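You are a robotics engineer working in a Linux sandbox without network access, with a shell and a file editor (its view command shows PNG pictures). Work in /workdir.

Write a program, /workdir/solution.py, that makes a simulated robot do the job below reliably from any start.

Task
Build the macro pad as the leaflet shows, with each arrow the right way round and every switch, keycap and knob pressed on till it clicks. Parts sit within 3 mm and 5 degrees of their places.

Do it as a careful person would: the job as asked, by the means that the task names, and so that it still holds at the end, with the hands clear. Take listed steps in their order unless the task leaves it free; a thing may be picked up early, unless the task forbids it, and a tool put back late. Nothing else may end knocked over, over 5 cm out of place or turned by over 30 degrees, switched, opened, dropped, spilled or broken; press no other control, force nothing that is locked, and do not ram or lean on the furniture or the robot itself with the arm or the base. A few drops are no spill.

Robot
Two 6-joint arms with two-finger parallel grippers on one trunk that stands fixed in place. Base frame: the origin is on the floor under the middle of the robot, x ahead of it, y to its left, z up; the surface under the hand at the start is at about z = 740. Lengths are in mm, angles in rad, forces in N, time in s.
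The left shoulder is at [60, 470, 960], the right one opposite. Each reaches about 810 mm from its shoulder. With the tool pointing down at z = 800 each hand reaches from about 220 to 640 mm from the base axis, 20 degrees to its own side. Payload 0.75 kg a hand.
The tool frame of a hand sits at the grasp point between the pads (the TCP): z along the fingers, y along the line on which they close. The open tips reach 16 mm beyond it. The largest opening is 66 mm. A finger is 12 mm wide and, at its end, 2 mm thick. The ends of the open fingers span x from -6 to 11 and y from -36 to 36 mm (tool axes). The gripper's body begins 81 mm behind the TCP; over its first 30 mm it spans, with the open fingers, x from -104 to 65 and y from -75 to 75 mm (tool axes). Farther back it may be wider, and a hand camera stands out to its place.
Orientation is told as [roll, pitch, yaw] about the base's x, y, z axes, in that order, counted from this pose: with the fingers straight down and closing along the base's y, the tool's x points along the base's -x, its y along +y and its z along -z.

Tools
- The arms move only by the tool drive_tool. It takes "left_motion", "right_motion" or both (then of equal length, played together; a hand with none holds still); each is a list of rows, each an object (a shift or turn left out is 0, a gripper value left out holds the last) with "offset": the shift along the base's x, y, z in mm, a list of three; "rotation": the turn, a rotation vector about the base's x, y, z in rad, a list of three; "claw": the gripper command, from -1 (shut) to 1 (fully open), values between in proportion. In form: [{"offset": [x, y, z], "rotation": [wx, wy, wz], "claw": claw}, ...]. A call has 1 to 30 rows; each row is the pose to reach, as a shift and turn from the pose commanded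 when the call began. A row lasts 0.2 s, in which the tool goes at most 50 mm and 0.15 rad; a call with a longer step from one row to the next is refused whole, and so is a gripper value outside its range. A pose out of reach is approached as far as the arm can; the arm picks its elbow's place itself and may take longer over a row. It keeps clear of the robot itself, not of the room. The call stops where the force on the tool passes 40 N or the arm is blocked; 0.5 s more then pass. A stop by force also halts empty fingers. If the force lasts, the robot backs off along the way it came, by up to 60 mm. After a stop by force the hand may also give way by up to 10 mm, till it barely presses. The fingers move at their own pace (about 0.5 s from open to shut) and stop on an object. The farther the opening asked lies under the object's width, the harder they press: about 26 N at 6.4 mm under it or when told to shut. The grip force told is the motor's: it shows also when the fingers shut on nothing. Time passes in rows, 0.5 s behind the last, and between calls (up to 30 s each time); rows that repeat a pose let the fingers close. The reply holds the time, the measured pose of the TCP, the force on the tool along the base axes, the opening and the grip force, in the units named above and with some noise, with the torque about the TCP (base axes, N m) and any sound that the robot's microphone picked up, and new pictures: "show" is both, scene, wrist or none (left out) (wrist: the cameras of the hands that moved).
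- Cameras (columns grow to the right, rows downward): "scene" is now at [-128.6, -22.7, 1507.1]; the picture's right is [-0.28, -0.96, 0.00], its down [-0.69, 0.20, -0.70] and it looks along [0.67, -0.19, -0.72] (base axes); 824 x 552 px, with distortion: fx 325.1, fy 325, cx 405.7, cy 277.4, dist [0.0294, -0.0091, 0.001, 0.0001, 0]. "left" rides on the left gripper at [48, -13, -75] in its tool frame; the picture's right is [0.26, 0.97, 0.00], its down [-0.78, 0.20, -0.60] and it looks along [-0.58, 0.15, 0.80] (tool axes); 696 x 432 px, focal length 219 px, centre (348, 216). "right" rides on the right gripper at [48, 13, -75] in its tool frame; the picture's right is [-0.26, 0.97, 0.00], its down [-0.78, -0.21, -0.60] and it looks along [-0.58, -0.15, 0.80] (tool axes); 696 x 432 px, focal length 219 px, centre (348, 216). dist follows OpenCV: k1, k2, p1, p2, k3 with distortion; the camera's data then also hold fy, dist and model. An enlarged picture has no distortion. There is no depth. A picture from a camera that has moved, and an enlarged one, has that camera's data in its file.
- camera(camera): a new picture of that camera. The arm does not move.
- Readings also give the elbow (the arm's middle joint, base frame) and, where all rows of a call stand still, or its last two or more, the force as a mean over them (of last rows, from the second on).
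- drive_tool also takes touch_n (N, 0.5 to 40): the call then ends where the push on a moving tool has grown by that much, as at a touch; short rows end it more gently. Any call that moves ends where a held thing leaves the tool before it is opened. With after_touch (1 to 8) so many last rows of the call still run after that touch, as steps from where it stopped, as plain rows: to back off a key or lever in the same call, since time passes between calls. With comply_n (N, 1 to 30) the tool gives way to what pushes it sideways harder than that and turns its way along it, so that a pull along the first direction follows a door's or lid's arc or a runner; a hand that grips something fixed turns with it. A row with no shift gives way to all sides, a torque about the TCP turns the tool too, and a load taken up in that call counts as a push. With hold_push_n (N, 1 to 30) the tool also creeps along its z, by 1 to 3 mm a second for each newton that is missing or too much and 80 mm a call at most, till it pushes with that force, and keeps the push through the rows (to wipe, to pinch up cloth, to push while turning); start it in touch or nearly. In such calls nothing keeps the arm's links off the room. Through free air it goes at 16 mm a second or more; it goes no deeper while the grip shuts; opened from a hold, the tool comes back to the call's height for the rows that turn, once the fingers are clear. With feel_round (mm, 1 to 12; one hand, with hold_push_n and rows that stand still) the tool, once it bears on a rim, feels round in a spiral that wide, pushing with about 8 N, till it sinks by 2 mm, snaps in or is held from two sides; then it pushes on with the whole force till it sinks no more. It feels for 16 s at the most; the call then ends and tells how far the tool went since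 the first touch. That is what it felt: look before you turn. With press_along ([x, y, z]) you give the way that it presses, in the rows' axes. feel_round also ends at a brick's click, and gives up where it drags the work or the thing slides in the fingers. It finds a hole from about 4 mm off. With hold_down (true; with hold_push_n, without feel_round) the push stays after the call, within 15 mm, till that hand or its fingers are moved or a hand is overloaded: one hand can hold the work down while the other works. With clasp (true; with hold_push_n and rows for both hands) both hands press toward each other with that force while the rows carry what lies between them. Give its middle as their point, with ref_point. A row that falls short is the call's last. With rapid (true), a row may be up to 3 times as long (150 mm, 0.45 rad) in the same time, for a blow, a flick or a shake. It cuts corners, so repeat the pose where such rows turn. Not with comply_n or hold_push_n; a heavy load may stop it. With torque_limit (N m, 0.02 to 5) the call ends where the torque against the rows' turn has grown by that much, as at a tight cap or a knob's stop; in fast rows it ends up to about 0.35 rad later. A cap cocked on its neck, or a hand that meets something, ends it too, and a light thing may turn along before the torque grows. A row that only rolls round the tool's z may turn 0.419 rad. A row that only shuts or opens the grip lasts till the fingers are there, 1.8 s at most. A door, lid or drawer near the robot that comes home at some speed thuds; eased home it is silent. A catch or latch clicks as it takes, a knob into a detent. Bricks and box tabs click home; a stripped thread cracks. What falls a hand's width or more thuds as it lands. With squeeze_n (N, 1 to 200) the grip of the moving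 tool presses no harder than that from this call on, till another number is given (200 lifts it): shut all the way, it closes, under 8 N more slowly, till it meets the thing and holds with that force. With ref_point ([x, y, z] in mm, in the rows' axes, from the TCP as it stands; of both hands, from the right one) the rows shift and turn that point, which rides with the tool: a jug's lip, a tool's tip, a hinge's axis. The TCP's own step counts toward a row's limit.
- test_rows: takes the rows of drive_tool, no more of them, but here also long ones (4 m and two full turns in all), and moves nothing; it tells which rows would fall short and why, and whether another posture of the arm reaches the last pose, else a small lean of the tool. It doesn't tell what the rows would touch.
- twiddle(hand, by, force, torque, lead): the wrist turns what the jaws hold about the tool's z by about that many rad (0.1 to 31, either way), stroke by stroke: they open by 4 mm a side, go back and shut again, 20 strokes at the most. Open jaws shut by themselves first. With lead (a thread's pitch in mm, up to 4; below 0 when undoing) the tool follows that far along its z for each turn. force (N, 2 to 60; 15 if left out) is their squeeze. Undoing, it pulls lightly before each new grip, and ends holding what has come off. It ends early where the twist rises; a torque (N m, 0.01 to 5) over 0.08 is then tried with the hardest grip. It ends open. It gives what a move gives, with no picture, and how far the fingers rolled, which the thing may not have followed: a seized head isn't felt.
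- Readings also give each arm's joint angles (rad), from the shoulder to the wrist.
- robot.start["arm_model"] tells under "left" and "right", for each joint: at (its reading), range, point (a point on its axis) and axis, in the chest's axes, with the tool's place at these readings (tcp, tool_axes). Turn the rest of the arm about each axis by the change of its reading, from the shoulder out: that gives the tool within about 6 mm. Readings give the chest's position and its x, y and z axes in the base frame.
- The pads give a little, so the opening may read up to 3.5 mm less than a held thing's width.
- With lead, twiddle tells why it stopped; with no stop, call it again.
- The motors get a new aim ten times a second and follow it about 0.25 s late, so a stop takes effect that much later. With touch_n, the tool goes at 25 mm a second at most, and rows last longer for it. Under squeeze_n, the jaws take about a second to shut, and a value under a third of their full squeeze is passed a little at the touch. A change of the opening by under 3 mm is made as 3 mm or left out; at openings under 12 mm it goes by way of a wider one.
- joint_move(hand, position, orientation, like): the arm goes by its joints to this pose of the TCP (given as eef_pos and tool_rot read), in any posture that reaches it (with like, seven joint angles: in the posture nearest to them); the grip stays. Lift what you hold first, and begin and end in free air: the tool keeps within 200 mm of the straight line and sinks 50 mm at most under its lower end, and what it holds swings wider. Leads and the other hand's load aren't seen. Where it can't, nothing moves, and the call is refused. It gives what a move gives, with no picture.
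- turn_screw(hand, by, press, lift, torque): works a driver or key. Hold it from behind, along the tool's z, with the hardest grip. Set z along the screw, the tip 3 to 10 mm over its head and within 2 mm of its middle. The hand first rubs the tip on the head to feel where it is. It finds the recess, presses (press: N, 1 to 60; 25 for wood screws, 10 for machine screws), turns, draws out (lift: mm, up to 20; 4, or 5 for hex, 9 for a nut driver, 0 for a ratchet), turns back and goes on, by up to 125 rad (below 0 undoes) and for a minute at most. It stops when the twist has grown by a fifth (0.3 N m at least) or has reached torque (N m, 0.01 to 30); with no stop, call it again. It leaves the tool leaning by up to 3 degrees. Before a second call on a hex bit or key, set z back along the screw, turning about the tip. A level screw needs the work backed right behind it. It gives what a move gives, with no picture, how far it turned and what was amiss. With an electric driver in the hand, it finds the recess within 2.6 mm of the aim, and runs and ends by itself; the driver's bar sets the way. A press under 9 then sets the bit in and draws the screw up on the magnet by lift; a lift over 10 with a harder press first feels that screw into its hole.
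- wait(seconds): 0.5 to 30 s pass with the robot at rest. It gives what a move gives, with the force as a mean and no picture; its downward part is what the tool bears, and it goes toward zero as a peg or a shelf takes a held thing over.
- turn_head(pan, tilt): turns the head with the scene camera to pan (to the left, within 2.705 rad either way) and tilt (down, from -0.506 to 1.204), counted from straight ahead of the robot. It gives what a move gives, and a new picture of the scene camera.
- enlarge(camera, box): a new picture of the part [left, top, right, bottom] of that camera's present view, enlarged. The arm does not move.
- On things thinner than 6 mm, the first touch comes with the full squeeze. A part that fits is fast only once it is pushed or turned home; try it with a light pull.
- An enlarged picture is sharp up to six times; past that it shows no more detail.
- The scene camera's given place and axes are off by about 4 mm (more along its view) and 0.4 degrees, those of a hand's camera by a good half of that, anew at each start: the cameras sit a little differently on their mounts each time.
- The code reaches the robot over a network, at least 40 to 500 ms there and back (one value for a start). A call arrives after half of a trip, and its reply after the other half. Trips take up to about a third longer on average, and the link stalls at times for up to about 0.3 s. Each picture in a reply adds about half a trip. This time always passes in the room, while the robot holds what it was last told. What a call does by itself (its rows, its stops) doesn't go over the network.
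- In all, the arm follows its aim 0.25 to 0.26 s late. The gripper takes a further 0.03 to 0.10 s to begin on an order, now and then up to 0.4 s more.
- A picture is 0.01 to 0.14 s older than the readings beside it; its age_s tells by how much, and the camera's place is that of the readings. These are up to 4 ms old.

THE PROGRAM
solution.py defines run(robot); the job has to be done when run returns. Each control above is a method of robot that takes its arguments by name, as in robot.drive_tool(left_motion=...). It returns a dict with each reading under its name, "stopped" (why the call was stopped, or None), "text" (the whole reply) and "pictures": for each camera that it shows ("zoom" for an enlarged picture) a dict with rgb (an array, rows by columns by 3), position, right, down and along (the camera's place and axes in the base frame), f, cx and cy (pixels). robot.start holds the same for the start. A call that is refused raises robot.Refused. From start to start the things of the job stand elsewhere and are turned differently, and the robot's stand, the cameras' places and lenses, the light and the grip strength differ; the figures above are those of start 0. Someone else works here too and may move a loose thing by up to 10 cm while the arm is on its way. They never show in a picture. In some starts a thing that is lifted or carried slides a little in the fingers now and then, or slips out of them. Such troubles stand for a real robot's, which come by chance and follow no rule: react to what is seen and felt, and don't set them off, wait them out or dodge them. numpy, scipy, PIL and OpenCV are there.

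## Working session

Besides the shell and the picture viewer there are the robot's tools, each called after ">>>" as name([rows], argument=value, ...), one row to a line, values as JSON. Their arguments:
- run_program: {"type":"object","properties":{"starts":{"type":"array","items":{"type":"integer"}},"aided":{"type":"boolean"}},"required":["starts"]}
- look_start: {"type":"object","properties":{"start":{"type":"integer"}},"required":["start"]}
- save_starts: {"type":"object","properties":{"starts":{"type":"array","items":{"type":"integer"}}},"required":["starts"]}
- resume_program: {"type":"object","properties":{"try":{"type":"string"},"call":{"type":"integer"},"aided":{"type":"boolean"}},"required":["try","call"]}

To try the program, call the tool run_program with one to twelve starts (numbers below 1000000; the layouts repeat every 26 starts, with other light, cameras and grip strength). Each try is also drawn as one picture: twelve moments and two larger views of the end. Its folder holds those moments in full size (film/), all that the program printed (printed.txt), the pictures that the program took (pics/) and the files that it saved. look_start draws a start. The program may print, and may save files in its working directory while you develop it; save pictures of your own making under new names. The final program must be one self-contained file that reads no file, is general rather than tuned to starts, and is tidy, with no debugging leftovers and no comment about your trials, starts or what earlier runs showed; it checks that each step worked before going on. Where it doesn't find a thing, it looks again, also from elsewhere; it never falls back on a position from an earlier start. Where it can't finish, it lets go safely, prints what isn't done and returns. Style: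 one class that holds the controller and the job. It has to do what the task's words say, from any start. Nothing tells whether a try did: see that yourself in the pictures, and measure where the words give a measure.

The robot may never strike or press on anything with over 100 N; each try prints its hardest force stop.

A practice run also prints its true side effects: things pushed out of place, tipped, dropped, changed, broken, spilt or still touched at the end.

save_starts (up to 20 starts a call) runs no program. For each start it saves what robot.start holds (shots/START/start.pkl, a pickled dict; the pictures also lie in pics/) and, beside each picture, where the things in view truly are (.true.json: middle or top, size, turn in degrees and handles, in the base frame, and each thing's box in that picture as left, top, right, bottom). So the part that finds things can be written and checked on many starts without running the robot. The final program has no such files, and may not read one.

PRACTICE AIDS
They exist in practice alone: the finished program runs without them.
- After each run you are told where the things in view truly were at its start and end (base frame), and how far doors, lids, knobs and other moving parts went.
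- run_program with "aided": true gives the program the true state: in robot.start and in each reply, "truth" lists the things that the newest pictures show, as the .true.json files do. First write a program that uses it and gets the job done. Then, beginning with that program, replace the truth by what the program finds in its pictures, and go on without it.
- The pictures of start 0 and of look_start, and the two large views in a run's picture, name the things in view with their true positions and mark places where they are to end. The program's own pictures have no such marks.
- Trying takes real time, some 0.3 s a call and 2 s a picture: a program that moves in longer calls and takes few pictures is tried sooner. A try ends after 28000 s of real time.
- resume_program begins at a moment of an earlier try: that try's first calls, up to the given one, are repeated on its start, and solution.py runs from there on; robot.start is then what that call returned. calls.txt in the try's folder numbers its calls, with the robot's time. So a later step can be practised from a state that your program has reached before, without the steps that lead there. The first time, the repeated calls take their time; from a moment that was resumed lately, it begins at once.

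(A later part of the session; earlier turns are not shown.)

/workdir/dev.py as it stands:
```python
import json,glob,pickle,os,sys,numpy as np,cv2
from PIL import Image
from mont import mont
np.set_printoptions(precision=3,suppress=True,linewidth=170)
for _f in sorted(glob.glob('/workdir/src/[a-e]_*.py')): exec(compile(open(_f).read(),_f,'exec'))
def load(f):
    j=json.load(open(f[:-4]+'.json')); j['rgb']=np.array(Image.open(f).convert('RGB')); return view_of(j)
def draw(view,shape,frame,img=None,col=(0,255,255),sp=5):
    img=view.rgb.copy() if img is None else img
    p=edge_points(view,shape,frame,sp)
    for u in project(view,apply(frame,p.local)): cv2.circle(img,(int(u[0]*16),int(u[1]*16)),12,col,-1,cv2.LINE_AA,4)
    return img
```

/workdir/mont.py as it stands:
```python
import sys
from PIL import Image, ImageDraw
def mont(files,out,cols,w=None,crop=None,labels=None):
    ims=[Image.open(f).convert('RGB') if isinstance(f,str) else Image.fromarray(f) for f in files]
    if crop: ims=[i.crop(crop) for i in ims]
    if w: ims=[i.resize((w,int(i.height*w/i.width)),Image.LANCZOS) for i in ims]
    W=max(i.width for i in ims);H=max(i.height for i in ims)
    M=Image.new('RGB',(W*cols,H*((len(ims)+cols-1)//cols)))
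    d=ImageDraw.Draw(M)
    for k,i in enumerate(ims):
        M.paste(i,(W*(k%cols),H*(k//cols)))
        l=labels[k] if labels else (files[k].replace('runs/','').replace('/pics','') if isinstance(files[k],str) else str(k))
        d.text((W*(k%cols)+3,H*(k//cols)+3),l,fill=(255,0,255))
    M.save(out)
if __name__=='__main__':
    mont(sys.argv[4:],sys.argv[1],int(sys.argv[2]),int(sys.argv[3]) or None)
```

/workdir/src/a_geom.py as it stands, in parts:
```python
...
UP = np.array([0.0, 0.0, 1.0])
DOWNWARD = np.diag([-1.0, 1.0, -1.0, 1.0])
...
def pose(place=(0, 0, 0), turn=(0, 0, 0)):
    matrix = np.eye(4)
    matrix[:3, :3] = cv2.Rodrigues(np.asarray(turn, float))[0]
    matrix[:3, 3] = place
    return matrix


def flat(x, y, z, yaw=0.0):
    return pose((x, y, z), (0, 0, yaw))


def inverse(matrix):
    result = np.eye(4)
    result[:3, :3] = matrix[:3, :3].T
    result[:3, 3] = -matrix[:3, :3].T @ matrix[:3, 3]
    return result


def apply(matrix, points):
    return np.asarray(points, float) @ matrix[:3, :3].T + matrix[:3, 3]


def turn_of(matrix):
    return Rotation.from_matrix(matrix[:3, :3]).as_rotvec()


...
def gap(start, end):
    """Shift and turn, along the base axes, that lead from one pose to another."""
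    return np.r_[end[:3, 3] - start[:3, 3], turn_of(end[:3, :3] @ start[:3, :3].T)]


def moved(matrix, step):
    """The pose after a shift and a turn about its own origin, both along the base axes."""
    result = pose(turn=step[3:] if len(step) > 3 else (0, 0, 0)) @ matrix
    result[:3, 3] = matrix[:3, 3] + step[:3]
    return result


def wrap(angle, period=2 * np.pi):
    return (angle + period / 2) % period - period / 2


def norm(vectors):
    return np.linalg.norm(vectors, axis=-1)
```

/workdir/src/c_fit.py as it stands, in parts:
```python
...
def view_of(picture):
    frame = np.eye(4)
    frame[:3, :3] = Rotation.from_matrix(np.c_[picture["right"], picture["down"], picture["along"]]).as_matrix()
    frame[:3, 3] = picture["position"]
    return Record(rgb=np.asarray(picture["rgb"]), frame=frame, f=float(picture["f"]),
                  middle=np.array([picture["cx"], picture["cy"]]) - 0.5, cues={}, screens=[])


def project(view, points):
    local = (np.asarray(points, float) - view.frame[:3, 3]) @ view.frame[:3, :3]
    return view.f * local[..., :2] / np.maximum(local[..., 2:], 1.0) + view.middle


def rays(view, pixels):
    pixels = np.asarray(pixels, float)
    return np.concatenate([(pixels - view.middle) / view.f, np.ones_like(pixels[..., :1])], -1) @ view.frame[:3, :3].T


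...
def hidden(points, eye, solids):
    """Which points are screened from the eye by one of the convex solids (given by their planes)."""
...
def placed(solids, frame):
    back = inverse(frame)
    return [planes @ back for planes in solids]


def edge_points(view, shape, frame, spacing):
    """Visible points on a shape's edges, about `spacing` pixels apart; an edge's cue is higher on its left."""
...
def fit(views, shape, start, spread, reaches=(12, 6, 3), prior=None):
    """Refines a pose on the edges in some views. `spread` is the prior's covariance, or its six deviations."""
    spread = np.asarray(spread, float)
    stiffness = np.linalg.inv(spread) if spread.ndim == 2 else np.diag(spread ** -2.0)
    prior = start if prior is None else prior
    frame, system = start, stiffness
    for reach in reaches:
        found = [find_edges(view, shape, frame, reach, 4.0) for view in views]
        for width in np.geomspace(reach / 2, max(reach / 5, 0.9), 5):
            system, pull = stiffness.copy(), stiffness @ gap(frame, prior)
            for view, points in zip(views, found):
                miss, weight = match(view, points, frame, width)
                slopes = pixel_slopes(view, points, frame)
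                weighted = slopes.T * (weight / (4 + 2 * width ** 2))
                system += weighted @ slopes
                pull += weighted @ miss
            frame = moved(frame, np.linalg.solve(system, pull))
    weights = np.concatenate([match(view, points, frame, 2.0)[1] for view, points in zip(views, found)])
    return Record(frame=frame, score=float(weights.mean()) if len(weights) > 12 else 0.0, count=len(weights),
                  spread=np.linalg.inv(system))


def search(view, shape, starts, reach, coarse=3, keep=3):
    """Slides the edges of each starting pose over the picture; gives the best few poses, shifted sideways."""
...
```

View /workdir/start0/pics/000_scene.png

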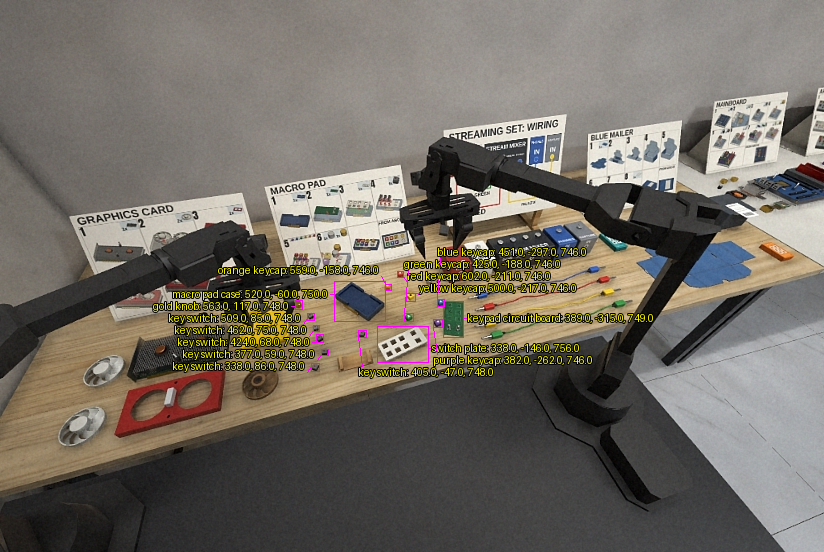

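```bash
cd /workdir && python3 - <<'EOF'
import json,glob,numpy as np
for n in range(26):
    T=json.load(open(glob.glob(f'shots/{n}/pics/*scene.true.json')[0]))['things']
    g=lambda nm:[t for t in T if t['name']==nm]
    s=f'{n:2d}'
    for nm in('macro pad case','keypad circuit board','switch plate'):
        for t in g(nm):
            c=t['centre'];s+=f" | {c[0]:.0f},{c[1]:4.0f} z{t['foot_top_z'][0]:.0f} y{t['yaw']:4.0f} t{t['tilt']:.0f} dL{np.hypot(c[0]-60,c[1]-470):.0f} dR{np.hypot(c[0]-60,c[1]+470):.0f}"
    sm=[t for t in T if 'key' in t['name'] and 'board' not in t['name'] or 'knob' in t['name']]
    d=[min(np.hypot(t['centre'][0]-60,t['centre'][1]-k) for k in(470,-470)) for t in sm]
    print(s,'| n',len(sm),'far',sum(x>570 for x in d),'max %.0f'%max(d))
EOF
```

```text
 0 | 520, -60 z740 y-145 t0 dL702 dR616 | 389,-315 z740 y 157 t0 dL851 dR364 | 338,-146 z754 y -78 t0 dL676 dR427 | n 13 far 4 max 615
 1 | 466,   1 z740 y-103 t0 dL620 dR622 | 450, 195 z752 y 175 t5 dL477 dR771 | 310, -56 z754 y -80 t0 dL582 dR484 | n 11 far 4 max 653
 2 | 535,  80 z740 y-145 t0 dL615 dR727 | 349, 139 z740 y 133 t9 dL439 dR674 | 299, -68 z754 y -94 t0 dL589 dR468 | n 13 far 4 max 660
 3 | 451, -55 z740 y   2 t0 dL655 dR570 | 492,  64 z755 y  92 t0 dL593 dR687 | 327,-243 z754 y-101 t0 dL761 dR350 | n 12 far 4 max 616
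 4 | 519,  32 z740 y-119 t0 dL634 dR680 | 322, 157 z740 y  77 t16 dL408 dR680 | 302, -92 z754 y-101 t0 dL612 dR449 | n 13 far 4 max 594
 5 | 550,  64 z740 y -84 t0 dL636 dR725 | 336, 143 z740 y-111 t17 dL428 dR672 | 304, -51 z754 y -85 t0 dL575 dR485 | n 13 far 4 max 669
 6 | 474, 110 z740 y 139 t0 dL549 dR713 | 333, 302 z740 y-162 t11 dL321 dR819 | 337, -58 z754 y -90 t0 dL596 dR496 | n 13 far 7 max 699
 7 | 470, 109 z740 y 170 t0 dL546 dR709 | 338, 306 z740 y 147 t0 dL323 dR824 | 328,  60 z754 y -87 t0 dL490 dR594 | n 13 far 4 max 650
 8 | 509,  13 z740 y -56 t0 dL641 dR659 | 336, 199 z740 y 179 t24 dL387 dR724 | 318,-128 z754 y-112 t0 dL651 dR428 | n 13 far 4 max 707
 9 | 521, -11 z740 y  76 t0 dL666 dR651 | 366, 130 z740 y -26 t11 dL457 dR674 | 330, -85 z754 y -90 t0 dL617 dR470 | n 13 far 4 max 652
10 | 460,  56 z740 y -85 t0 dL576 dR661 | 586,  59 z740 y-104 t0 dL668 dR746 | 297, -69 z754 y -96 t0 dL589 dR466 | n 13 far 3 max 602
11 | 507,  66 z740 y  62 t0 dL603 dR698 | 350, 201 z752 y   8 t5 dL396 dR731 | 333, -49 z754 y -73 t0 dL586 dR502 | n 13 far 6 max 706
12 | 535,   1 z740 y-170 t0 dL668 dR669 | 414,  39 z740 y  91 t0 dL558 dR620 | 306, -40 z754 y -93 t0 dL566 dR495 | n 13 far 4 max 652
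13 | 551, -79 z740 y 107 t0 dL737 dR628 | 381,  76 z740 y 177 t9 dL508 dR633 | 318,-137 z754 y -89 t0 dL660 dR421 | n 13 far 7 max 656
14 | 461, -18 z740 y -84 t0 dL632 dR604 | 578, -54 z740 y 119 t0 dL737 dR664 | 309, -46 z754 y-107 t0 dL573 dR492 | n 13 far 4 max 631
15 | 443,  32 z740 y  89 t0 dL582 dR631 | 294, 167 z740 y  95 t7 dL383 dR679 | 312,-114 z754 y-103 t0 dL636 dR436 | n 13 far 5 max 615
16 | 528,  -6 z740 y   4 t0 dL668 dR659 | 565,  82 z740 y-177 t0 dL637 dR748 | 315, -53 z754 y-113 t0 dL582 dR489 | n 13 far 3 max 650
17 | 541, 188 z740 y 178 t0 dL558 dR815 | 351, 180 z743 y-134 t11 dL411 dR712 | 354,  34 z754 y -92 t0 dL526 dR583 | n 13 far 5 max 682
18 | 536,  97 z740 y  12 t0 dL605 dR740 | 478, -96 z740 y -41 t5 dL704 dR561 | 314, -26 z754 y-101 t0 dL557 dR512 | n 13 far 3 max 663
19 | 479, -26 z740 y 166 t0 dL649 dR610 | 445, 152 z740 y-106 t14 dL499 dR732 | 309, -83 z754 y -93 t0 dL606 dR460 | n 11 far 3 max 609
20 | 460,  88 z740 y -21 t0 dL553 dR687 | 485, -91 z740 y  22 t6 dL704 dR569 | 304,  36 z754 y -95 t0 dL498 dR562 | n 13 far 4 max 651
21 | 525,-119 z740 y-147 t0 dL750 dR583 | 410,  54 z755 y -93 t0 dL544 dR630 | 336,-205 z754 y-105 t0 dL729 dR383 | n 12 far 5 max 651
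22 | 549,  18 z740 y  84 t0 dL666 dR691 | 414, -40 z740 y -86 t0 dL621 dR557 | 315,-111 z754 y -89 t0 dL634 dR440 | n 13 far 7 max 623
23 | 491,   7 z740 y 156 t0 dL633 dR643 | 447,-155 z740 y 117 t0 dL735 dR499 | 316, -57 z754 y -94 t0 dL586 dR486 | n 13 far 6 max 678
24 | 528,  72 z740 y-121 t0 dL614 dR716 | 333, 143 z740 y -13 t16 dL426 dR671 | 305, -68 z754 y -79 t0 dL591 dR471 | n 13 far 3 max 621
25 | 460,  67 z740 y -80 t0 dL568 dR670 | 352, 258 z740 y -74 t9 dL361 dR784 | 324,  17 z754 y -89 t0 dL524 dR554 | n 13 far 7 max 706
```

```bash
cd /workdir && cp src/b_shapes.py tmp/b_shapes_old.py && cat > src/b_shapes.py <<'EOF'


# ---------------------------------------------------------------- shapes of the parts and the fingers

CAP_TINTS = {"red": (1.45, 0.0), "orange": (0.7, -1.0), "yellow": (0.17, -1.6),
             "green": (-0.75, -0.62), "blue": (-0.9, 0.6), "purple": (0.6, 0.95)}
CUE_WEIGHTS = {"white": (0, 0.3, 0.7), "dark": (-0.4, -0.4, -0.2), "light": (0.3, 0.3, 0.4), "stem": (1.4, -0.7, -0.7),
               "navy": (-1, 0, 1), "board": (-1, 1, 0), "stripe": (0.7, 0, 0.3), "gold": (0.5, 0.5, -1)}
CUES = ["any", *CUE_WEIGHTS, *CAP_TINTS]

CAP_MARKS = {"red": "dot", "orange": np.pi / 2, "yellow": "square", "green": np.pi, "blue": -np.pi / 2, "purple": 0.0}
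KEY_SPOTS = [(x, y) for y in (13.5, -13.5) for x in (-46.0, -21.0, 4.0)]
KNOB_SPOTS = {"gold": (40.0, 13.5), "silver": (40.0, -13.5)}
CASE_FLOOR, CASE_RIM = 11.9, 20.6
FINGERTIP = 16.0


def rectangle(width, depth, z, x=0.0, y=0.0):
    return np.array([[x + sx * width / 2, y + sy * depth / 2, z] for sx, sy in ((-1, -1), (1, -1), (1, 1), (-1, 1))])


def block(width, depth, bottom, top, x=0.0, y=0.0):
    return np.r_[rectangle(width, depth, bottom, x, y), rectangle(width, depth, top, x, y)]


def circle(radius, z, x=0.0, y=0.0, count=32):
    angles = np.arange(count) * 2 * np.pi / count
    return np.c_[x + radius * np.cos(angles), y + radius * np.sin(angles), np.full(count, z)]


def rounded(width, radius, z):
    angles = np.arange(4)[:, None] * np.pi / 2 + np.linspace(0, np.pi / 2, 4)
    middles = (width / 2 - radius) * np.array([[1, 1], [-1, 1], [-1, -1], [1, -1]])
    rim = middles[:, None] + radius * np.stack([np.cos(angles), np.sin(angles)], -1)
    return np.c_[rim.reshape(-1, 2), np.full(16, z)]


def planes_of(corners, margin=-0.12):
    planes = np.unique(ConvexHull(corners).equations.round(4), axis=0)
    return planes - [0, 0, 0, margin]


def make_shape(solids=(), outlines=(), loops=(), strokes=()):
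    """Solids screen what is behind them; outlines of convex bodies, closed loops and open strokes are the edges."""
    corners, lines, hulls = [], [], []
    for kind, items in (("outline", outlines), ("loop", loops), ("stroke", strokes)):
        for points, cue in items:
            members = np.arange(len(points)) + len(corners)
            corners.extend(points)
            if kind == "outline":
                hulls.append((members, CUES.index(cue)))
            else:
                pairs = list(zip(members, np.roll(members, -1)))
                lines.extend((a, b, CUES.index(cue)) for a, b in (pairs if kind == "loop" else pairs[:-1]))
    return Record(corners=np.array(corners, float), lines=np.array(lines, int).reshape(-1, 3), outlines=hulls,
                  solids=[planes_of(points) for points in solids])


def plate_shape():
    body = block(124, 56, 0, 5)
    holes = [rectangle(14.5, 14.5, 5, *spot) for spot in KEY_SPOTS]
    holes += [rectangle(14, 14, 5, *spot) for spot in KNOB_SPOTS.values()]
    return make_shape([body], [], [(body[4:], "white")] + [(hole[::-1], "white") for hole in holes])


def board_shape():
    body = block(124, 56, 0, 2)
    cans = [block(12, 12, 2, 7, *spot) for spot in KNOB_SPOTS.values()]
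    shafts = [np.r_[circle(3, 2, *spot, 12), circle(3, 18.6, *spot, 12)] for spot in KNOB_SPOTS.values()]
    return make_shape([body] + cans + shafts, [(body, "board")] + [(shaft, "any") for shaft in shafts],
                      [(rectangle(14, 14, 2, *spot), "stripe") for spot in KEY_SPOTS]
                      + [(can[4:], "any") for can in cans] + [(shaft[12:], "any") for shaft in shafts])


def case_shape():
    long, wide, x, y, bevel, notch = 69.3, 35.3, 62.3, 28.3, 2.0, 15.0
    floor, rim, low = CASE_FLOOR, CASE_RIM, CASE_RIM - bevel
    bar = block(59.4, 4.5, 0, floor, 0, -wide - 2.25)
    solids = [block(2 * long, 2 * wide, 0, floor), bar]
    lines = []
    strokes = [([[notch, wide, floor], [-notch, wide, floor]], "navy"),
               ([[-notch, -wide, floor], [notch, -wide, floor]], "navy")]
    for sx in (1, -1):
        end = ((long, floor), (long, rim), (x + bevel, rim), (x, low), (x, floor))
        side = ((wide, floor), (wide, rim), (y + bevel, rim), (y, low), (y, floor))
        solids.append(np.array([[sx * a, b, z] for b in (-wide, wide) for a, z in end]))
        lines += [[[sx * a, -b, z], [sx * a, b, z]] for (a, z), (b, _) in zip(end[1:], side[1:])]
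        strokes.append((sx * np.array([[long, -wide, 0], [long, wide, 0], [-long, wide, 0]]), "dark"))
        for sy in (1, -1):
            solids.append(np.array([[sx * a, sy * b, z] for a in (notch, long) for b, z in side]))
            lines += [[[sx * notch, sy * b, z] for b, z in side], [[sx * long, sy * wide, z] for z in (0, rim)]]
            lines += [[[sx * notch, sy * b, z], [sx * a, sy * b, z]]
                      for a, b, z in ((long, wide, rim), (x, y, low), (x, y, floor))]
    return make_shape(solids, [(bar, "gold")], [], strokes + [(line, "any") for line in lines])


def switch_shape():
    foot = np.r_[rounded(14, 0.5, 0), rounded(14, 0.5, 5)]
    flange = block(15.6, 15.6, 5, 6)
    housing = np.r_[rounded(13.5, 1, 6), rounded(13.5, 1, 10.5), rounded(12.9, 0.7, 11.2), rounded(11.5, 0.05, 11.5)]
    stem = [block(4, 1.2, 11.5, 15.4), block(1.2, 4, 11.5, 15.4)]
    return make_shape([foot, flange, housing] + stem,
                      [(foot, "dark"), (flange, "dark"), (housing, "any")] + [(bar, "stem") for bar in stem])


def cap_shape(colour):
    top, mark = 11.2, CAP_MARKS[colour]
    body = np.r_[rounded(18, 2.4, 0), rounded(18, 2.4, 2), rounded(15.8, 2.4, top - 0.9), rounded(14, 1.5, top)]
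    if mark == "dot":
        loop = (circle(3.3, top), "white")
    elif mark == "square":
        loop = (rectangle(6.4, 6.4, top), "dark")
    else:
        loop = (apply(flat(0, 0, top, mark), [[4, 0, 0], [-4, 4.4, 0], [-4, -4.4, 0]]), "white")
    return make_shape([body], [(body, colour)], [loop])


def knob_shape():
    body = np.r_[circle(9.5, 0), circle(9.5, 14.9), circle(9.3, 15.4), circle(8.8, 15.6)]
    return make_shape([body], [(body, "any")], [(body[-32:], "any")])


def finger_points(points, side, opening):
    """Points of a finger, given as x, depth behind its tip's gripping edge and z, in the tool frame."""
    return np.asarray(points, float) * [1, side, 1] + [0, side * opening / 2, 0]


def fingertips_shape(opening):
    rim = [[-10.2, 2.0, -4], [-3.2, 0, 16], [6.7, 0, 16], [6.7, 1.4, 16], [10.9, 10.1, -4]]
    return make_shape(strokes=[(finger_points(rim, side, opening), "any") for side in (1, -1)])


def finger_solids(opening, margin):
    wedge = [[x, depth, z] for z, xs, depths in ((16, (-3.2, 6.7), (0, 1.4)), (-39, (-22.4, 18), (5.5, 24)))
             for x in xs for depth in depths]
    root = [[x, depth, z] for x, z in ((-26, -39), (18, -39), (25, -45), (26, -54), (18, -90), (-20, -90))
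            for depth in (6.2, 27)]
    return [planes_of(finger_points(part, side, opening), margin) for side in (1, -1) for part in (wedge, root)]
EOF
cat > tmp/fin3.py <<'EOF'
import sys;sys.path.insert(0,'/workdir')
from dev import *
def rpose(d,h):
    T=np.eye(4);T[:3,:3]=Rotation.from_euler('xyz',d[h+'_tool_rot']).as_matrix();T=T@DOWNWARD;T[:3,3]=d[h+'_eef_pos'];return T
out={'left':[],'right':[]}
for n in range(26):
    st=pickle.load(open(f'shots/{n}/start.pkl','rb'))
    for h in out:
        v=view_of(st['pictures'][h]);T=rpose(st,h);v.frame=inverse(T)@v.frame
        sh=fingertips_shape(st[h+'_opening'])
        c=search(v,sh,[flat(0,0,z) for z in(-3,0,3)],14,coarse=1,keep=2)
        r=max((fit([v],sh,s,[3,3,3,.005,.005,.005],(6,3,3)) for s in c),key=lambda r:r.score)
        out[h].append(np.r_[r.frame[:3,3],np.degrees(turn_of(r.frame)),r.score,v.frame[:3,3]])
for h in out:
    a=np.array(out[h]);print(h,'mean',a.mean(0).round(2),'\n std',a.std(0).round(2),'min score',a[:,6].min())
v=load('runs/012_start23/pics/106_zoom.png');st=pickle.load(open('shots/23/start.pkl','rb'));M=inverse(rpose(st,'left'))@view_of(st['pictures']['left']).frame
ims=[]
for n,o in((106,66),(109,33),(112,15.1),(105,66)):
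    v=load(glob.glob(f'runs/012_start23/pics/{n}_*.png')[0]);v.frame=M;sh=fingertips_shape(o)
    c=search(v,sh,[flat(0,0,z) for z in(-3,0,3)],40,coarse=2,keep=2)
    r=max((fit([v],sh,s,[3,3,3,.005,.005,.005],(12,6,3)) for s in c),key=lambda r:r.score)
    print(r.frame[:3,3],np.degrees(turn_of(r.frame)),r.score,r.count)
    im=draw(v,sh,r.frame)
    u=np.stack(np.meshgrid(np.arange(0,696,4),np.arange(0,432,4)),-1).reshape(-1,2)
    P=M[:3,3]+rays(v,u)*200;hid=hidden(P,M[:3,3],placed(finger_solids(o,1.0),r.frame))
    for a in u[hid]: im[a[1],a[0]]=(255,0,0)
    ims.append(im)
mont(ims,'tmp/a.png',2,None)
EOF
python3 tmp/fin3.py
```

```text
left mean [  1.86   0.26  -1.51  -0.01   0.     0.02   0.85  47.43 -12.48 -75.93] 
 std [1.91 1.89 1.78 0.02 0.   0.04 0.03 0.8  0.74 0.28] min score 0.7806722283365711
right mean [  1.71   0.21   0.55   0.03   0.    -0.06   0.83  47.62  12.43 -74.17] 
 std [1.57 1.69 2.3  0.02 0.   0.04 0.04 0.41 0.39 0.16] min score 0.7258681250653191
[ 0.119 -1.194 -0.519] [0.014 0.088 0.067] 0.7863199381706656 159
[-0.047 -1.168 -0.101] [-0.042  0.062  0.135] 0.8366821730745806 166
[-0.759 -0.982  1.542] [-0.115  0.005  0.127] 0.7946897859006613 155
[ 0.176 -1.271 -0.969] [-0.004  0.007  0.015] 0.8896517672739233 53
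```

View /workdir/tmp/a.png

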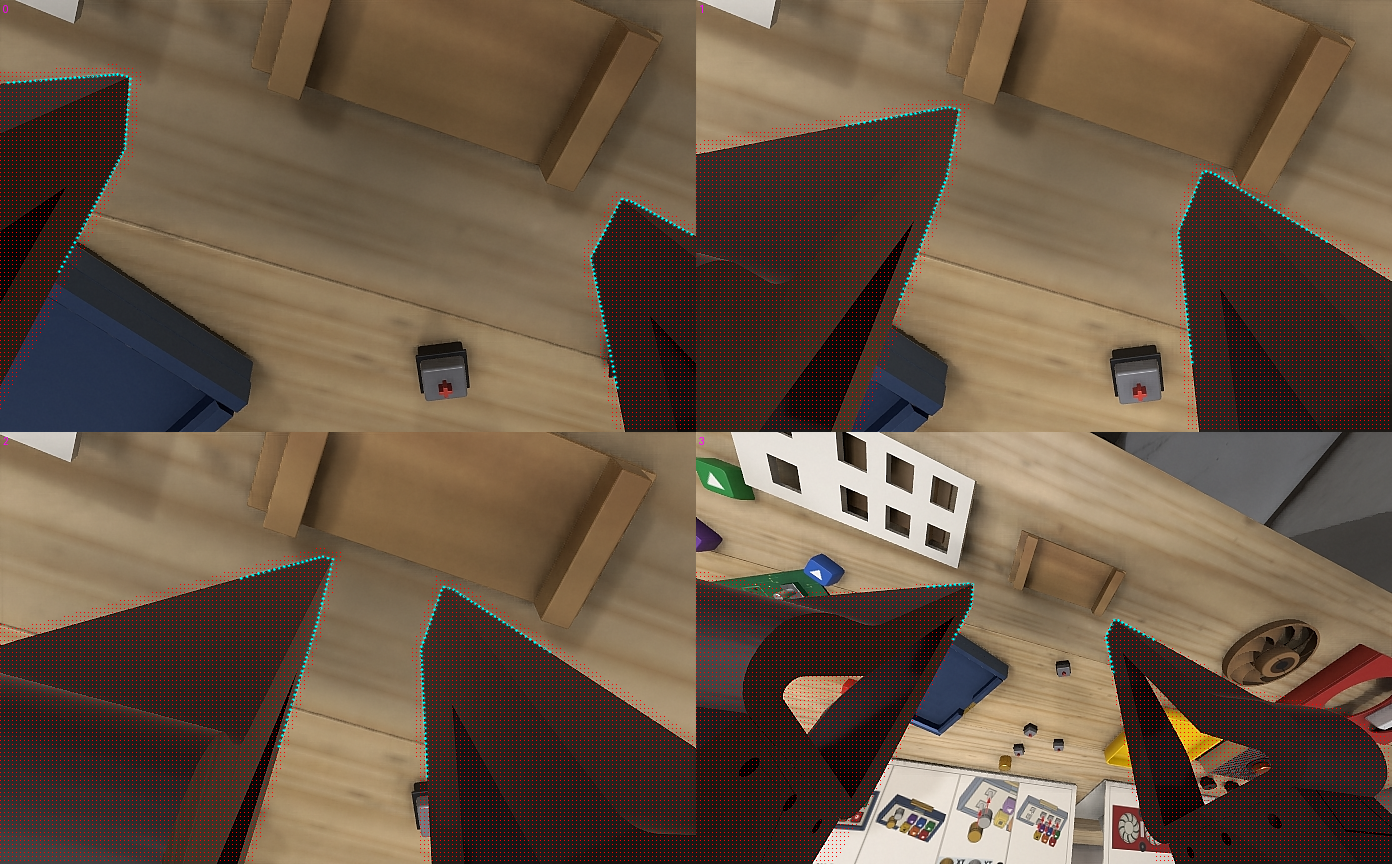

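```bash
cd /workdir && python3 - <<'EOF'
s=open('src/b_shapes.py').read()
s=s.replace("rim = [[-10.2, 2.0, -4], [-3.2, 0, 16], [6.7, 0, 16], [6.7, 1.4, 16], [10.9, 10.1, -4]]","rim = [[-8.4, 2.0, -4], [-1.4, 0, 16], [8.5, 0, 16], [8.5, 1.4, 16], [12.7, 10.1, -4]]")
s=s.replace("((16, (-3.2, 6.7), (0, 1.4)), (-39, (-22.4, 18), (5.5, 24)))","((16, (-1.4, 8.5), (0, 1.4)), (-39, (-20.6, 20), (5.5, 24)))")
s=s.replace("((-26, -39), (18, -39), (25, -45), (26, -54), (18, -90), (-20, -90))","((-24, -39), (20, -39), (27, -45), (28, -54), (20, -90), (-18, -90))")
open('src/b_shapes.py','w').write(s)
EOF
cat > src/d_arm.py <<'EOF'


# ---------------------------------------------------------------- the arms' kinematics

def arm_of(model, chest):
    """The six joints of an arm in the base frame, with the tool's pose at the model's joint angles."""
    used = [index for index, (low, high) in enumerate(model["range"]) if high > low]
    points, axes = apply(chest, model["point"])[used], np.array(model["axis"])[used] @ chest[:3, :3].T
    tool = np.eye(4)
    tool[:3, :3] = Rotation.from_matrix(np.array(model["tool_axes"]).T).as_matrix()
    tool[:3, 3] = model["tcp"]
    tool = chest @ tool
    links = norm(np.diff([points[1], points[2], points[4], tool[:3, 3]], axis=0))
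    arm = Record(points=points, axes=axes / norm(axes)[:, None], tool=tool, shoulder=points[1], links=links,
                 at=np.array(model["at"])[used], limits=np.array(model["range"])[used])
    arm.zero = arm.at[:5] - bends(arm, tool)
    return arm


def chain(arm, angles):
    """The tool's pose at these joint angles, and its shift and turn per radian of each joint."""
    frame, points, axes = np.eye(4), [], []
    for point, axis, angle in zip(arm.points, arm.axes, angles - arm.at):
        points.append(apply(frame, point))
        axes.append(frame[:3, :3] @ axis)
        turn = pose(turn=axis * angle)
        turn[:3, 3] = point - turn[:3, :3] @ point
        frame = frame @ turn
    tool = frame @ arm.tool
    return tool, np.c_[np.cross(axes, tool[:3, 3] - points), axes].T


def wrist_of(arm, tool):
    """The wrist's middle as seen from the shoulder."""
    return tool[:3, 3] - arm.links[2] * tool[:3, 2] - arm.shoulder


def bends(arm, tool):
    """The first five joint angles, up to constants, from the triangle of shoulder, elbow and wrist."""
    upper, lower, _ = arm.links
    wrist = wrist_of(arm, tool)
    span = min(norm(wrist), upper + lower - 1)
    bearing, slope = np.arctan2(wrist[1], wrist[0]), np.arcsin(wrist[2] / norm(wrist))
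    rise = slope + np.arccos((upper ** 2 + span ** 2 - lower ** 2) / (2 * upper * span))
    fall = slope - np.arccos((lower ** 2 + span ** 2 - upper ** 2) / (2 * lower * span))
    ahead, left, up = tool[:3, 2] @ (flat(0, 0, 0, bearing) @ pose(turn=(0, -fall, 0)))[:3, :3]
    return np.array([-bearing, -rise, rise - fall, -np.arctan2(left, -up), np.arccos(np.clip(ahead, -1, 1))])


def solve(arm, tool):
    """The joint angles for a pose of the tool, with the elbow up."""
    angles = np.r_[bends(arm, tool) + arm.zero, 0.0]
    reached, slopes = chain(arm, angles)
    angles[5] = gap(reached, tool)[3:] @ slopes[3:, 5]
    scale = np.array([1, 1, 1, 200, 200, 200.0])
    for _ in range(2):
        reached, slopes = chain(arm, angles)
        slopes = slopes * scale[:, None]
        step = np.linalg.solve(slopes.T @ slopes + 4 * np.eye(6), slopes.T @ (gap(reached, tool) * scale))
        angles = angles + np.clip(step, -0.02, 0.02)
    return angles
EOF
cat > tmp/t1.py <<'EOF'
import sys,time;sys.path.insert(0,'/workdir')
from dev import *
st=pickle.load(open('shots/23/start.pkl','rb'))
ch=np.eye(4);ch[:3,:3]=np.array(st['chest axes']).T;ch[:3,3]=st['chest position']
rng=np.random.default_rng(0)
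for h in('left','right'):
    arm=arm_of(st['arm_model'][h],ch);print(arm.links,arm.zero);e=[]
    t=time.time()
    for k in range(200):
        q=rng.uniform([-1,-.3,.5,-1,.3,-3],[1,1.1,2.3,1,1.9,3]);T=chain(arm,q)[0];e.append(np.abs(solve(arm,T)-q).max())
    print(max(e),(time.time()-t)/200)
EOF
python3 tmp/t1.py
```

```text
[305.886 299.985 199.723] [0.    1.375 0.195 0.001 0.001]
1.3015314781483767e-07 0.0006555521488189697
[305.867 299.987 199.73 ] [1.876 1.375 0.196 0.003 0.001]
5.915870277044459 0.0006427705287933349
```

```bash
cd /workdir && python3 - <<'EOF'
s=open('src/d_arm.py').read()
s=s.replace("    return np.array([-bearing, -rise, rise - fall, -np.arctan2(left, -up), np.arccos(np.clip(ahead, -1, 1))])",
"    side = np.sign(arm.axes[0, 2])\n    return np.array([side * bearing, -rise, rise - fall, side * np.arctan2(left, -up), np.arccos(np.clip(ahead, -1, 1))])")
open('src/d_arm.py','w').write(s)
EOF
python3 tmp/t1.py
```

```text
[305.886 299.985 199.723] [0.    1.375 0.195 0.001 0.001]
1.3015314781483767e-07 0.0006427240371704102
[305.867 299.987 199.73 ] [-0.001  1.375  0.196  0.001  0.001]
4.1740425915648416e-07 0.0006366419792175293
```

```bash
cd /workdir && python3 - <<'EOF'
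s=open('src/c_fit.py').read()
s=s.replace("""                  spread=np.linalg.inv(system))
""","""                  firmness=system - stiffness, pull=stiffness @ gap(prior, frame))
""")
open('src/c_fit.py','w').write(s)
s=open('src/a_geom.py').read()
s=s.replace('''def wrap(''','''def raised(matrix, height):
    return moved(matrix, height * UP)


def lever(offset):
    """Turns a small shift and turn of one point of a body into those of another point, this far away."""
    result = np.eye(6)
    result[:3, 3:] = np.cross(offset, np.eye(3))
    return result


def wrap(''')
open('src/a_geom.py','w').write(s)
EOF
cat > src/f_core.py <<'EOF'


# ---------------------------------------------------------------- the controller and the job

FRICTION = np.array([0.003, 0.015, 0.011, 0.008, 0.008, 0.007])
ARM_DOUBT = np.array([0.012, 0.02, 0.02, 0.04, 0.04, 0.07, 0.01, 0.01, 1.2])
HEAD_DOUBT = np.array([4, 4, 4, 0.007, 0.007, 0.007])
SIGHT_DOUBT = np.diag(np.array([0.35, 0.35, 0.35, 0.004, 0.004, 0.002]) ** 2)


class MacroPadBuilder:
    def __init__(self, robot):
        self.robot = robot
        self.errors, self.doubt, self.things = np.zeros(0), np.zeros((0, 0)), []
        start = robot.start
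        chest = pose(start["chest position"], turn_of(np.array(start["chest axes"]).T))
        self.head = Record(name="scene", slot=self.new_slot(HEAD_DOUBT))
        self.hands = [Record(name=name, arm=arm_of(start["arm_model"][name], chest), slot=self.new_slot(ARM_DOUBT),
                             lag=np.zeros(6), load=None) for name in ("left", "right")]
        self.read(start)
        for hand in self.hands:
            hand.aim = hand.angles
            hand.told_mount = hand.mount = inverse(hand.reading) @ view_of(start["pictures"][hand.name]).frame

    # ------------------------------------------------------------ what the robot believes

    def new_slot(self, deviations):
        slot = slice(len(self.errors), len(self.errors) + len(deviations))
        self.errors, self.doubt = np.pad(self.errors, (0, len(deviations))), np.pad(self.doubt, (0, len(deviations)))
        self.doubt[slot, slot] = np.diag(np.square(deviations))
        return slot

    def new_thing(self, name, kind, shape):
        thing = Record(name=name, kind=kind, shape=shape, frame=None, slot=self.new_slot(np.ones(6)))
        self.things.append(thing)
        return thing

    def believe(self, thing, frame, deviations):
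        thing.frame = frame
        self.doubt[thing.slot, :] = self.doubt[:, thing.slot] = 0
        self.loosen(thing, deviations)

    def loosen(self, thing, deviations):
        self.doubt[thing.slot, thing.slot] += np.diag(np.square(deviations))

    def read(self, reply):
        for hand in self.hands:
            turn = Rotation.from_euler("xyz", reply[hand.name + "_tool_rot"]).as_rotvec()
            hand.reading = pose(reply[hand.name + "_eef_pos"], turn) @ DOWNWARD
            hand.angles = solve(hand.arm, hand.reading)
            hand.opening = reply[hand.name + "_opening"]
            hand.force = np.array(reply[hand.name + "_contact_force"])
        return reply

    def joint_effect(self, hand, angles):
        """How the arm's errors (six offsets, two sags under its weight, the hand's length) bend its joints."""
        effect = np.eye(6, 9)
        effect[[1, 2], [6, 7]] = chain(hand.arm, angles)[1][2, 1:3] / 500
        return effect

    def true_tool(self, hand, angles):
        """Where the tool truly is at these joint readings, and how that depends on the arm's errors."""
        effect, errors = self.joint_effect(hand, angles), self.errors[hand.slot]
        tool, slopes = chain(hand.arm, angles + effect @ errors)
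        slopes = slopes @ effect
        slopes[:3, 8] = tool[:3, 2]
        return tool @ flat(0, 0, errors[8]), slopes

    def tool(self, hand):
        return self.true_tool(hand, hand.angles)[0]

    def angles_for(self, hand, tool):
        errors = self.errors[hand.slot]
        angles = solve(hand.arm, tool @ flat(0, 0, -errors[8]))
        return angles - self.joint_effect(hand, angles) @ errors

    def place_view(self, view):
        """Gives a view its camera's true pose and that pose's dependence on the errors."""
        if view.eye is self.head:
            view.frame, view.slopes = moved(view.told, self.errors[self.head.slot]), np.eye(6)
        else:
            view.tool, slopes = self.true_tool(view.eye, solve(view.eye.arm, view.told @ inverse(view.eye.told_mount)))
            view.frame = view.tool @ view.eye.mount
            view.slopes = lever(view.frame[:3, 3] - view.tool[:3, 3]) @ slopes

    def sight_slopes(self, view, thing):
        slopes = np.zeros((6, len(self.errors)))
        slopes[:, thing.slot] = np.eye(6)
        slopes[:, view.eye.slot] = -lever(thing.frame[:3, 3] - view.frame[:3, 3]) @ view.slopes
        return slopes

    def sight_doubt(self, view, thing):
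        slopes = self.sight_slopes(view, thing)
        return slopes @ self.doubt @ slopes.T + SIGHT_DOUBT

    def learn(self, view, thing, found):
        """Iterated Kalman update of the cameras' errors and of all poses with one sighting."""
        seen, total = inverse(view.frame) @ found.frame, np.zeros(len(self.errors))
        for _ in range(3):
            slopes = self.sight_slopes(view, thing)
            mix = np.eye(6) + found.firmness @ self.sight_doubt(view, thing)
            gain = self.doubt @ slopes.T @ np.linalg.inv(mix)
            step = gain @ (found.firmness @ (gap(thing.frame, view.frame @ seen) + slopes @ total) + found.pull) - total
            total += step
            self.errors += step
            for other in self.things:
                if other.frame is not None:
                    other.frame = moved(other.frame, step[other.slot])
            self.place_view(view)
        self.doubt -= gain @ found.firmness @ slopes @ self.doubt
        self.doubt = (self.doubt + self.doubt.T) / 2
        thing.frame = view.frame @ seen

    # ------------------------------------------------------------ looking

    def look(self, hand, points, margin=12.0):
        """An enlarged picture of a hand's camera that takes in these points with a margin (mm)."""
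        camera = Record(frame=self.tool(hand) @ hand.mount, f=219.0, middle=np.array([348.0, 216.0]))
        size = 2 * camera.middle
        pixels = np.clip(project(camera, points), 0, size)
        border = margin * camera.f / norm(np.mean(points, 0) - camera.frame[:3, 3])
        half = size / 2 * np.clip(np.max((np.ptp(pixels, axis=0) + 2 * border) / size), 1 / 6, 0.99)
        middle = np.clip((pixels.min(0) + pixels.max(0)) / 2, half, size - half)
        box = np.rint(np.r_[middle - half, middle + half]).astype(int).tolist()
        view = view_of(self.robot.enlarge(camera=hand.name, box=box)["pictures"]["zoom"])
        view.eye, view.told = hand, view.frame
        self.place_view(view)
        view.screens = placed(finger_solids(hand.opening, 0.8), view.tool)
        return view

    def find_fingers(self, hand):
        """Measures where the hand's camera sits, from the open fingertips in its picture."""
        shape = fingertips_shape(hand.opening)
        view = self.look(hand, apply(self.tool(hand), shape.corners), 5)
        view.frame, view.screens = hand.mount, []
        starts = search(view, shape, [flat(0, 0, z) for z in (-4, 0, 4)], 45, coarse=2)
        found = max((fit([view], shape, start, [4, 4, 4, 0.005, 0.005, 0.005]) for start in starts),
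                    key=lambda result: result.score)
        if found.score > 0.55:
            hand.mount = inverse(found.frame) @ hand.mount
        return found.score > 0.55

    def match_in(self, view, shape, frame, doubt):
        """The best fit of a shape near a pose that is known within a covariance."""
        deviations = np.sqrt(np.diag(doubt))
        scale = view.f / norm(frame[:3, 3] - view.frame[:3, 3])
        reach = min(3 * norm(deviations[:3]) * scale, 240)
        radius = norm(shape.corners).max()
        step = max(7 / (radius * scale), 0.04)
        turns = step * np.arange(-int(min(2.5 * deviations[5], 0.8) / step), int(min(2.5 * deviations[5], 0.8) / step) + 1)
        starts = [frame]
        if reach > 12 or len(turns) > 1:
            starts += search(view, shape, [moved(frame, np.r_[0, 0, 0, 0, 0, turn]) for turn in turns], reach,
                             coarse=3 if scale * radius > 45 else 2)
        results = [fit([view], shape, start, 2 * doubt, (18, 9, 5, 3), frame) for start in starts]
        return max(results, key=lambda result: result.score)

    def locate(self, view, thing, least=0.42):
        found = self.match_in(view, thing.shape, thing.frame, self.sight_doubt(view, thing))
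        if found.score >= least:
            self.learn(view, thing, found)
        return found.score >= least

    # ------------------------------------------------------------ moving

    def drive(self, hand, stops, opening=None, pace=40.0, **options):
        """Leads a hand through postures (joint angles), in rows of at most `pace` mm; gives the last reply."""
        postures, last = [], hand.aim
        for stop in stops:
            speeds = np.array([chain(hand.arm, last + share * (stop - last))[1] @ (stop - last) for share in (0, 0.5, 1)])
            count = int(max(norm(speeds[:, :3]).max() / pace, norm(speeds[:, 3:]).max() / 0.12)) + 1
            postures.extend(np.linspace(last, stop, count + 1)[1:])
            last = stop
        while postures:
            origin, rows = chain(hand.arm, hand.aim)[0], []
            while postures and len(rows) < 30 and (not rows or norm(rows[-1]["rotation"]) < 1.6):
                hand.aim = postures.pop(0)
                step = gap(origin, chain(hand.arm, hand.aim)[0])
                rows.append({"offset": step[:3].tolist(), "rotation": step[3:].tolist()})
            if opening is not None:
                rows[0]["claw"] = opening / 33 - 1
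            reply = self.read(self.robot.drive_tool(**{hand.name + "_motion": rows}, **options))
            if reply["stopped"]:
                hand.aim = hand.angles
                break
        return reply

    def travel(self, hand, *tools, opening=None):
        stops = [self.angles_for(hand, tool) for tool in tools]
        return self.drive(hand, stops + stops[-1:] * 2, opening)

    def grip(self, hand, opening, **options):
        return self.drive(hand, [hand.aim] * 3, opening, **options)

    def descend(self, hand, goal, height=14.0, **options):
        """Comes down on a pose so that every joint slides the same way each time and the lag can be learnt."""
        target = self.angles_for(hand, goal)
        above = self.angles_for(hand, raised(goal, height)) - target
        side = np.where(np.abs(above) > 0.004, np.sign(above), 1.0)
        slack = side * np.maximum(2.2 * FRICTION - np.abs(above), 0)
        aim = target + hand.lag
        stops = [aim + share * (above + slack) + bend * side * FRICTION
                 for share, bend in ((1, 1), (1, 1), (0.6, 0.3), (0.3, -0.3), (0.1, -0.8), (0, -1), (0, -1), (0, -1))]
        reply = self.drive(hand, stops, **options)
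        return reply, target - hand.angles

    def settle(self, hand, goal, sideways=0.7, upright=1.5, tries=6, height=14.0):
        for attempt in range(tries):
            _, miss = self.descend(hand, goal, height)
            error = gap(goal, self.tool(hand))
            done = norm(error[:2]) < sideways and abs(error[2]) < upright and norm(error[3:]) < 0.015
            hand.lag = hand.lag + miss * (0.85 if attempt == 0 else 0.55)
            if done:
                return True
        return False
EOF
cat > xp.py <<'EOF'


import pickle, base64, time
np.set_printoptions(precision=2,suppress=True,linewidth=170)
def deg(g): return np.r_[g[:3],np.degrees(g[3:])].round(1)
class Spy:
    def __init__(s,robot,n=0): s.r=robot;s.start=robot.start;s.Refused=robot.Refused;s.n=n;s.last=robot.start;s.log=[]
    def __getattr__(s,name):
        def f(**kw):
            r=getattr(s.r,name)(**kw);s.n+=1
            if 'time_s' in r: s.last=r
            s.log.append((name,kw,{k:v for k,v in r.items() if k!='pictures'}))
            return r
        return f
class XP(MacroPadBuilder):
    def say(s,h,tag,goal=None):
        l=s.robot.last;t=l['text'];extra=[x for x in t.split('\n') if not x.startswith(('left_','right_','time_s','chest','head pan'))]
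        print(f"[{s.robot.n}] {l['time_s']:.0f}s {tag}",deg(gap(goal,s.tool(h))) if goal is not None else s.tool(h)[:3,3].round(1),'F',h.force,'o',h.opening,'|',' '.join(extra)[:330])
    def checkpoint(s,name):
        r=s.robot;s.robot=None;s.calls=r.n;pickle.dump(s.__dict__,open(name+'.ck','wb'));s.robot=r;print('checkpoint',name,'call',r.n)
    @classmethod
    def resume(c,robot,blob):
        s=c.__new__(c);s.__dict__=pickle.loads(base64.b64decode(blob));s.robot=Spy(robot,s.calls);return s
    def match_in(s,view,shape,frame,doubt):
        f=super().match_in(view,shape,frame,doubt)
        print('   fit',s.robot.n,round(f.score,2),f.count,deg(gap(frame,f.frame)),'sd',deg(np.sqrt(np.diag(doubt))))
        img=np.ascontiguousarray(view.rgb).copy();p=edge_points(view,shape,f.frame,6)
        for u in project(view,apply(f.frame,p.local)): cv2.circle(img,(int(u[0]*16),int(u[1]*16)),14,(0,255,255),-1,cv2.LINE_AA,4)
        s.k=getattr(s,'k',0)+1;cv2.imwrite(f'fit_{s.robot.n:04d}_{s.k%10}.jpg',img[...,::-1])
        return f
    def cheat(s,truth):
        shapes={'macro pad case':('case',case_shape()),'keypad circuit board':('board',board_shape()),'switch plate':('plate',plate_shape()),'key switch':('switch',switch_shape())}
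        for t in truth:
            n=t['name'];c=n.split()[0]
            if n in shapes: kind,sh=shapes[n]
            elif 'keycap' in n: kind,sh='cap',cap_shape(c)
            elif 'knob' in n: kind,sh='knob',knob_shape()
            else: continue
            th=s.new_thing(c if kind in('cap','knob') else kind,kind,sh)
            F=flat(*t['centre'][:2],t['foot_top_z'][0],np.radians(t['yaw']))
            if kind=='case': F=F@flat(0,2.25,0)
            s.believe(th,F,[2,2,.3,.003,.003,.02])
    def named(s,n): return [t for t in s.things if t.name==n]
    def see(s,h,t,margin=12):
        return s.locate(s.look(h,apply(t.frame,t.shape.corners),margin),t)
    def held(s,h,t,hold,extra=None,sd=(2,1,2,.05,.05,.05)):
        pts=apply(s.tool(h)@hold,t.shape.corners)
        v=s.look(h,pts if extra is None else np.r_[pts,extra],6)
        f=s.match_in(v,t.shape,v.tool@hold,np.diag(np.square(sd)))
        new=inverse(v.tool)@f.frame;print('   hold change',deg(gap(hold,new)))
        return new,v
def grasp_of(x,y,z,yaw,tilt=0):
    return flat(x,y,z,yaw)@pose(turn=(0,tilt,0))@DOWNWARD@flat(-2.5,0,-FINGERTIP)
EOF
cat > e5.py <<'EOF'
def run(robot):
    s=XP(Spy(robot));L,R=s.hands
    s.cheat(robot.start['truth'])
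    case,board,plate=[s.named(n)[0] for n in('case','board','plate')]
    s.travel(R,flat(270,-430,1000)@DOWNWARD)
    s.travel(L,flat(380,150,900,-.7)@DOWNWARD);print(s.find_fingers(L),L.mount[:3,3]-L.told_mount[:3,3])
    for t,yaw in((plate,-1.2),(case,0),(board,-.6)):
        s.travel(L,flat(*t.frame[:2,3],860,yaw)@DOWNWARD);s.see(L,t,25);print(np.degrees(s.errors[L.slot][:8]),s.errors[L.slot][8])
    for t,gz,z in((board,0,CASE_FLOOR),(plate,1.,CASE_FLOOR+2)):
        G=grasp_of(0,0,gz,np.pi)
        if t is plate:
            print('roll',s.angles_for(L,t.frame@G)[5],s.angles_for(L,case.frame@G)[5])
        s.travel(L,raised(s.tool(L),30),raised(t.frame@G,60),opening=66);s.say(L,'above',raised(t.frame@G,60))
        s.see(L,t)
        ok=s.settle(L,raised(t.frame@G,14),1,2);s.say(L,f'near {ok}',t.frame@G)
        s.see(L,t)
        s.descend(L,raised(t.frame@G,-3 if t is board else 0),20);s.say(L,'down',t.frame@G)
        s.grip(L,0);s.say(L,'gripped',t.frame@G)
        hold=inverse(s.tool(L))@t.frame
        s.travel(L,raised(s.tool(L),70));s.say(L,'lifted')
        hold,_=s.held(L,t,hold);print('hold vs plan',deg(gap(inverse(G),hold)))
        goal=lambda:case.frame@flat(0,0,z)@inverse(hold)
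        s.travel(L,raised(goal(),80),raised(goal(),40))
        hold,v=s.held(L,t,hold,apply(case.frame,case.shape.corners));v.screens+=placed(t.shape.solids,v.tool@hold)
        if t is plate: v.screens+=placed(board.shape.solids,case.frame@flat(0,0,CASE_FLOOR))
        s.locate(v,case,.3)
        ok=s.settle(L,raised(goal(),21 if t is plate else 14),.6,2);s.say(L,f'over {ok}',goal())
        s.checkpoint('over_'+t.name)
        q=s.angles_for(L,raised(goal(),-4))-s.angles_for(L,s.tool(L))
        s.drive(L,[L.aim+q]*3,pace=5);s.say(L,'in',goal())
        s.held(L,t,hold)
        s.grip(L,64);s.say(L,'open',goal())
        s.travel(L,raised(s.tool(L),70));s.say(L,'up')
        s.believe(t,case.frame@flat(0,0,z),[1,1,2,.03,.03,.02]);s.loosen(case,[2,2,0,0,0,.02])
        v=s.look(L,apply(case.frame,case.shape.corners));s.locate(v,t);v.screens+=placed(t.shape.solids,t.frame);s.locate(v,case,.3)
        print('in case',deg(gap(flat(0,0,z),inverse(case.frame)@t.frame)))
        s.checkpoint('done_'+t.name)
EOF
cat > mk.sh <<'EOF'
#!/bin/bash
# mk.sh experiment.py [checkpoint file]
cd /workdir
cat src/[a-z]_*.py xp.py > solution.py
if [ -n "$2" ]; then echo "BLOB='$(base64 -w0 $2)'" >> solution.py; fi
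cat $1 >> solution.py
python3 -m py_compile solution.py
EOF
chmod +x mk.sh; ./mk.sh e5.py
```

```text
(no output)
```

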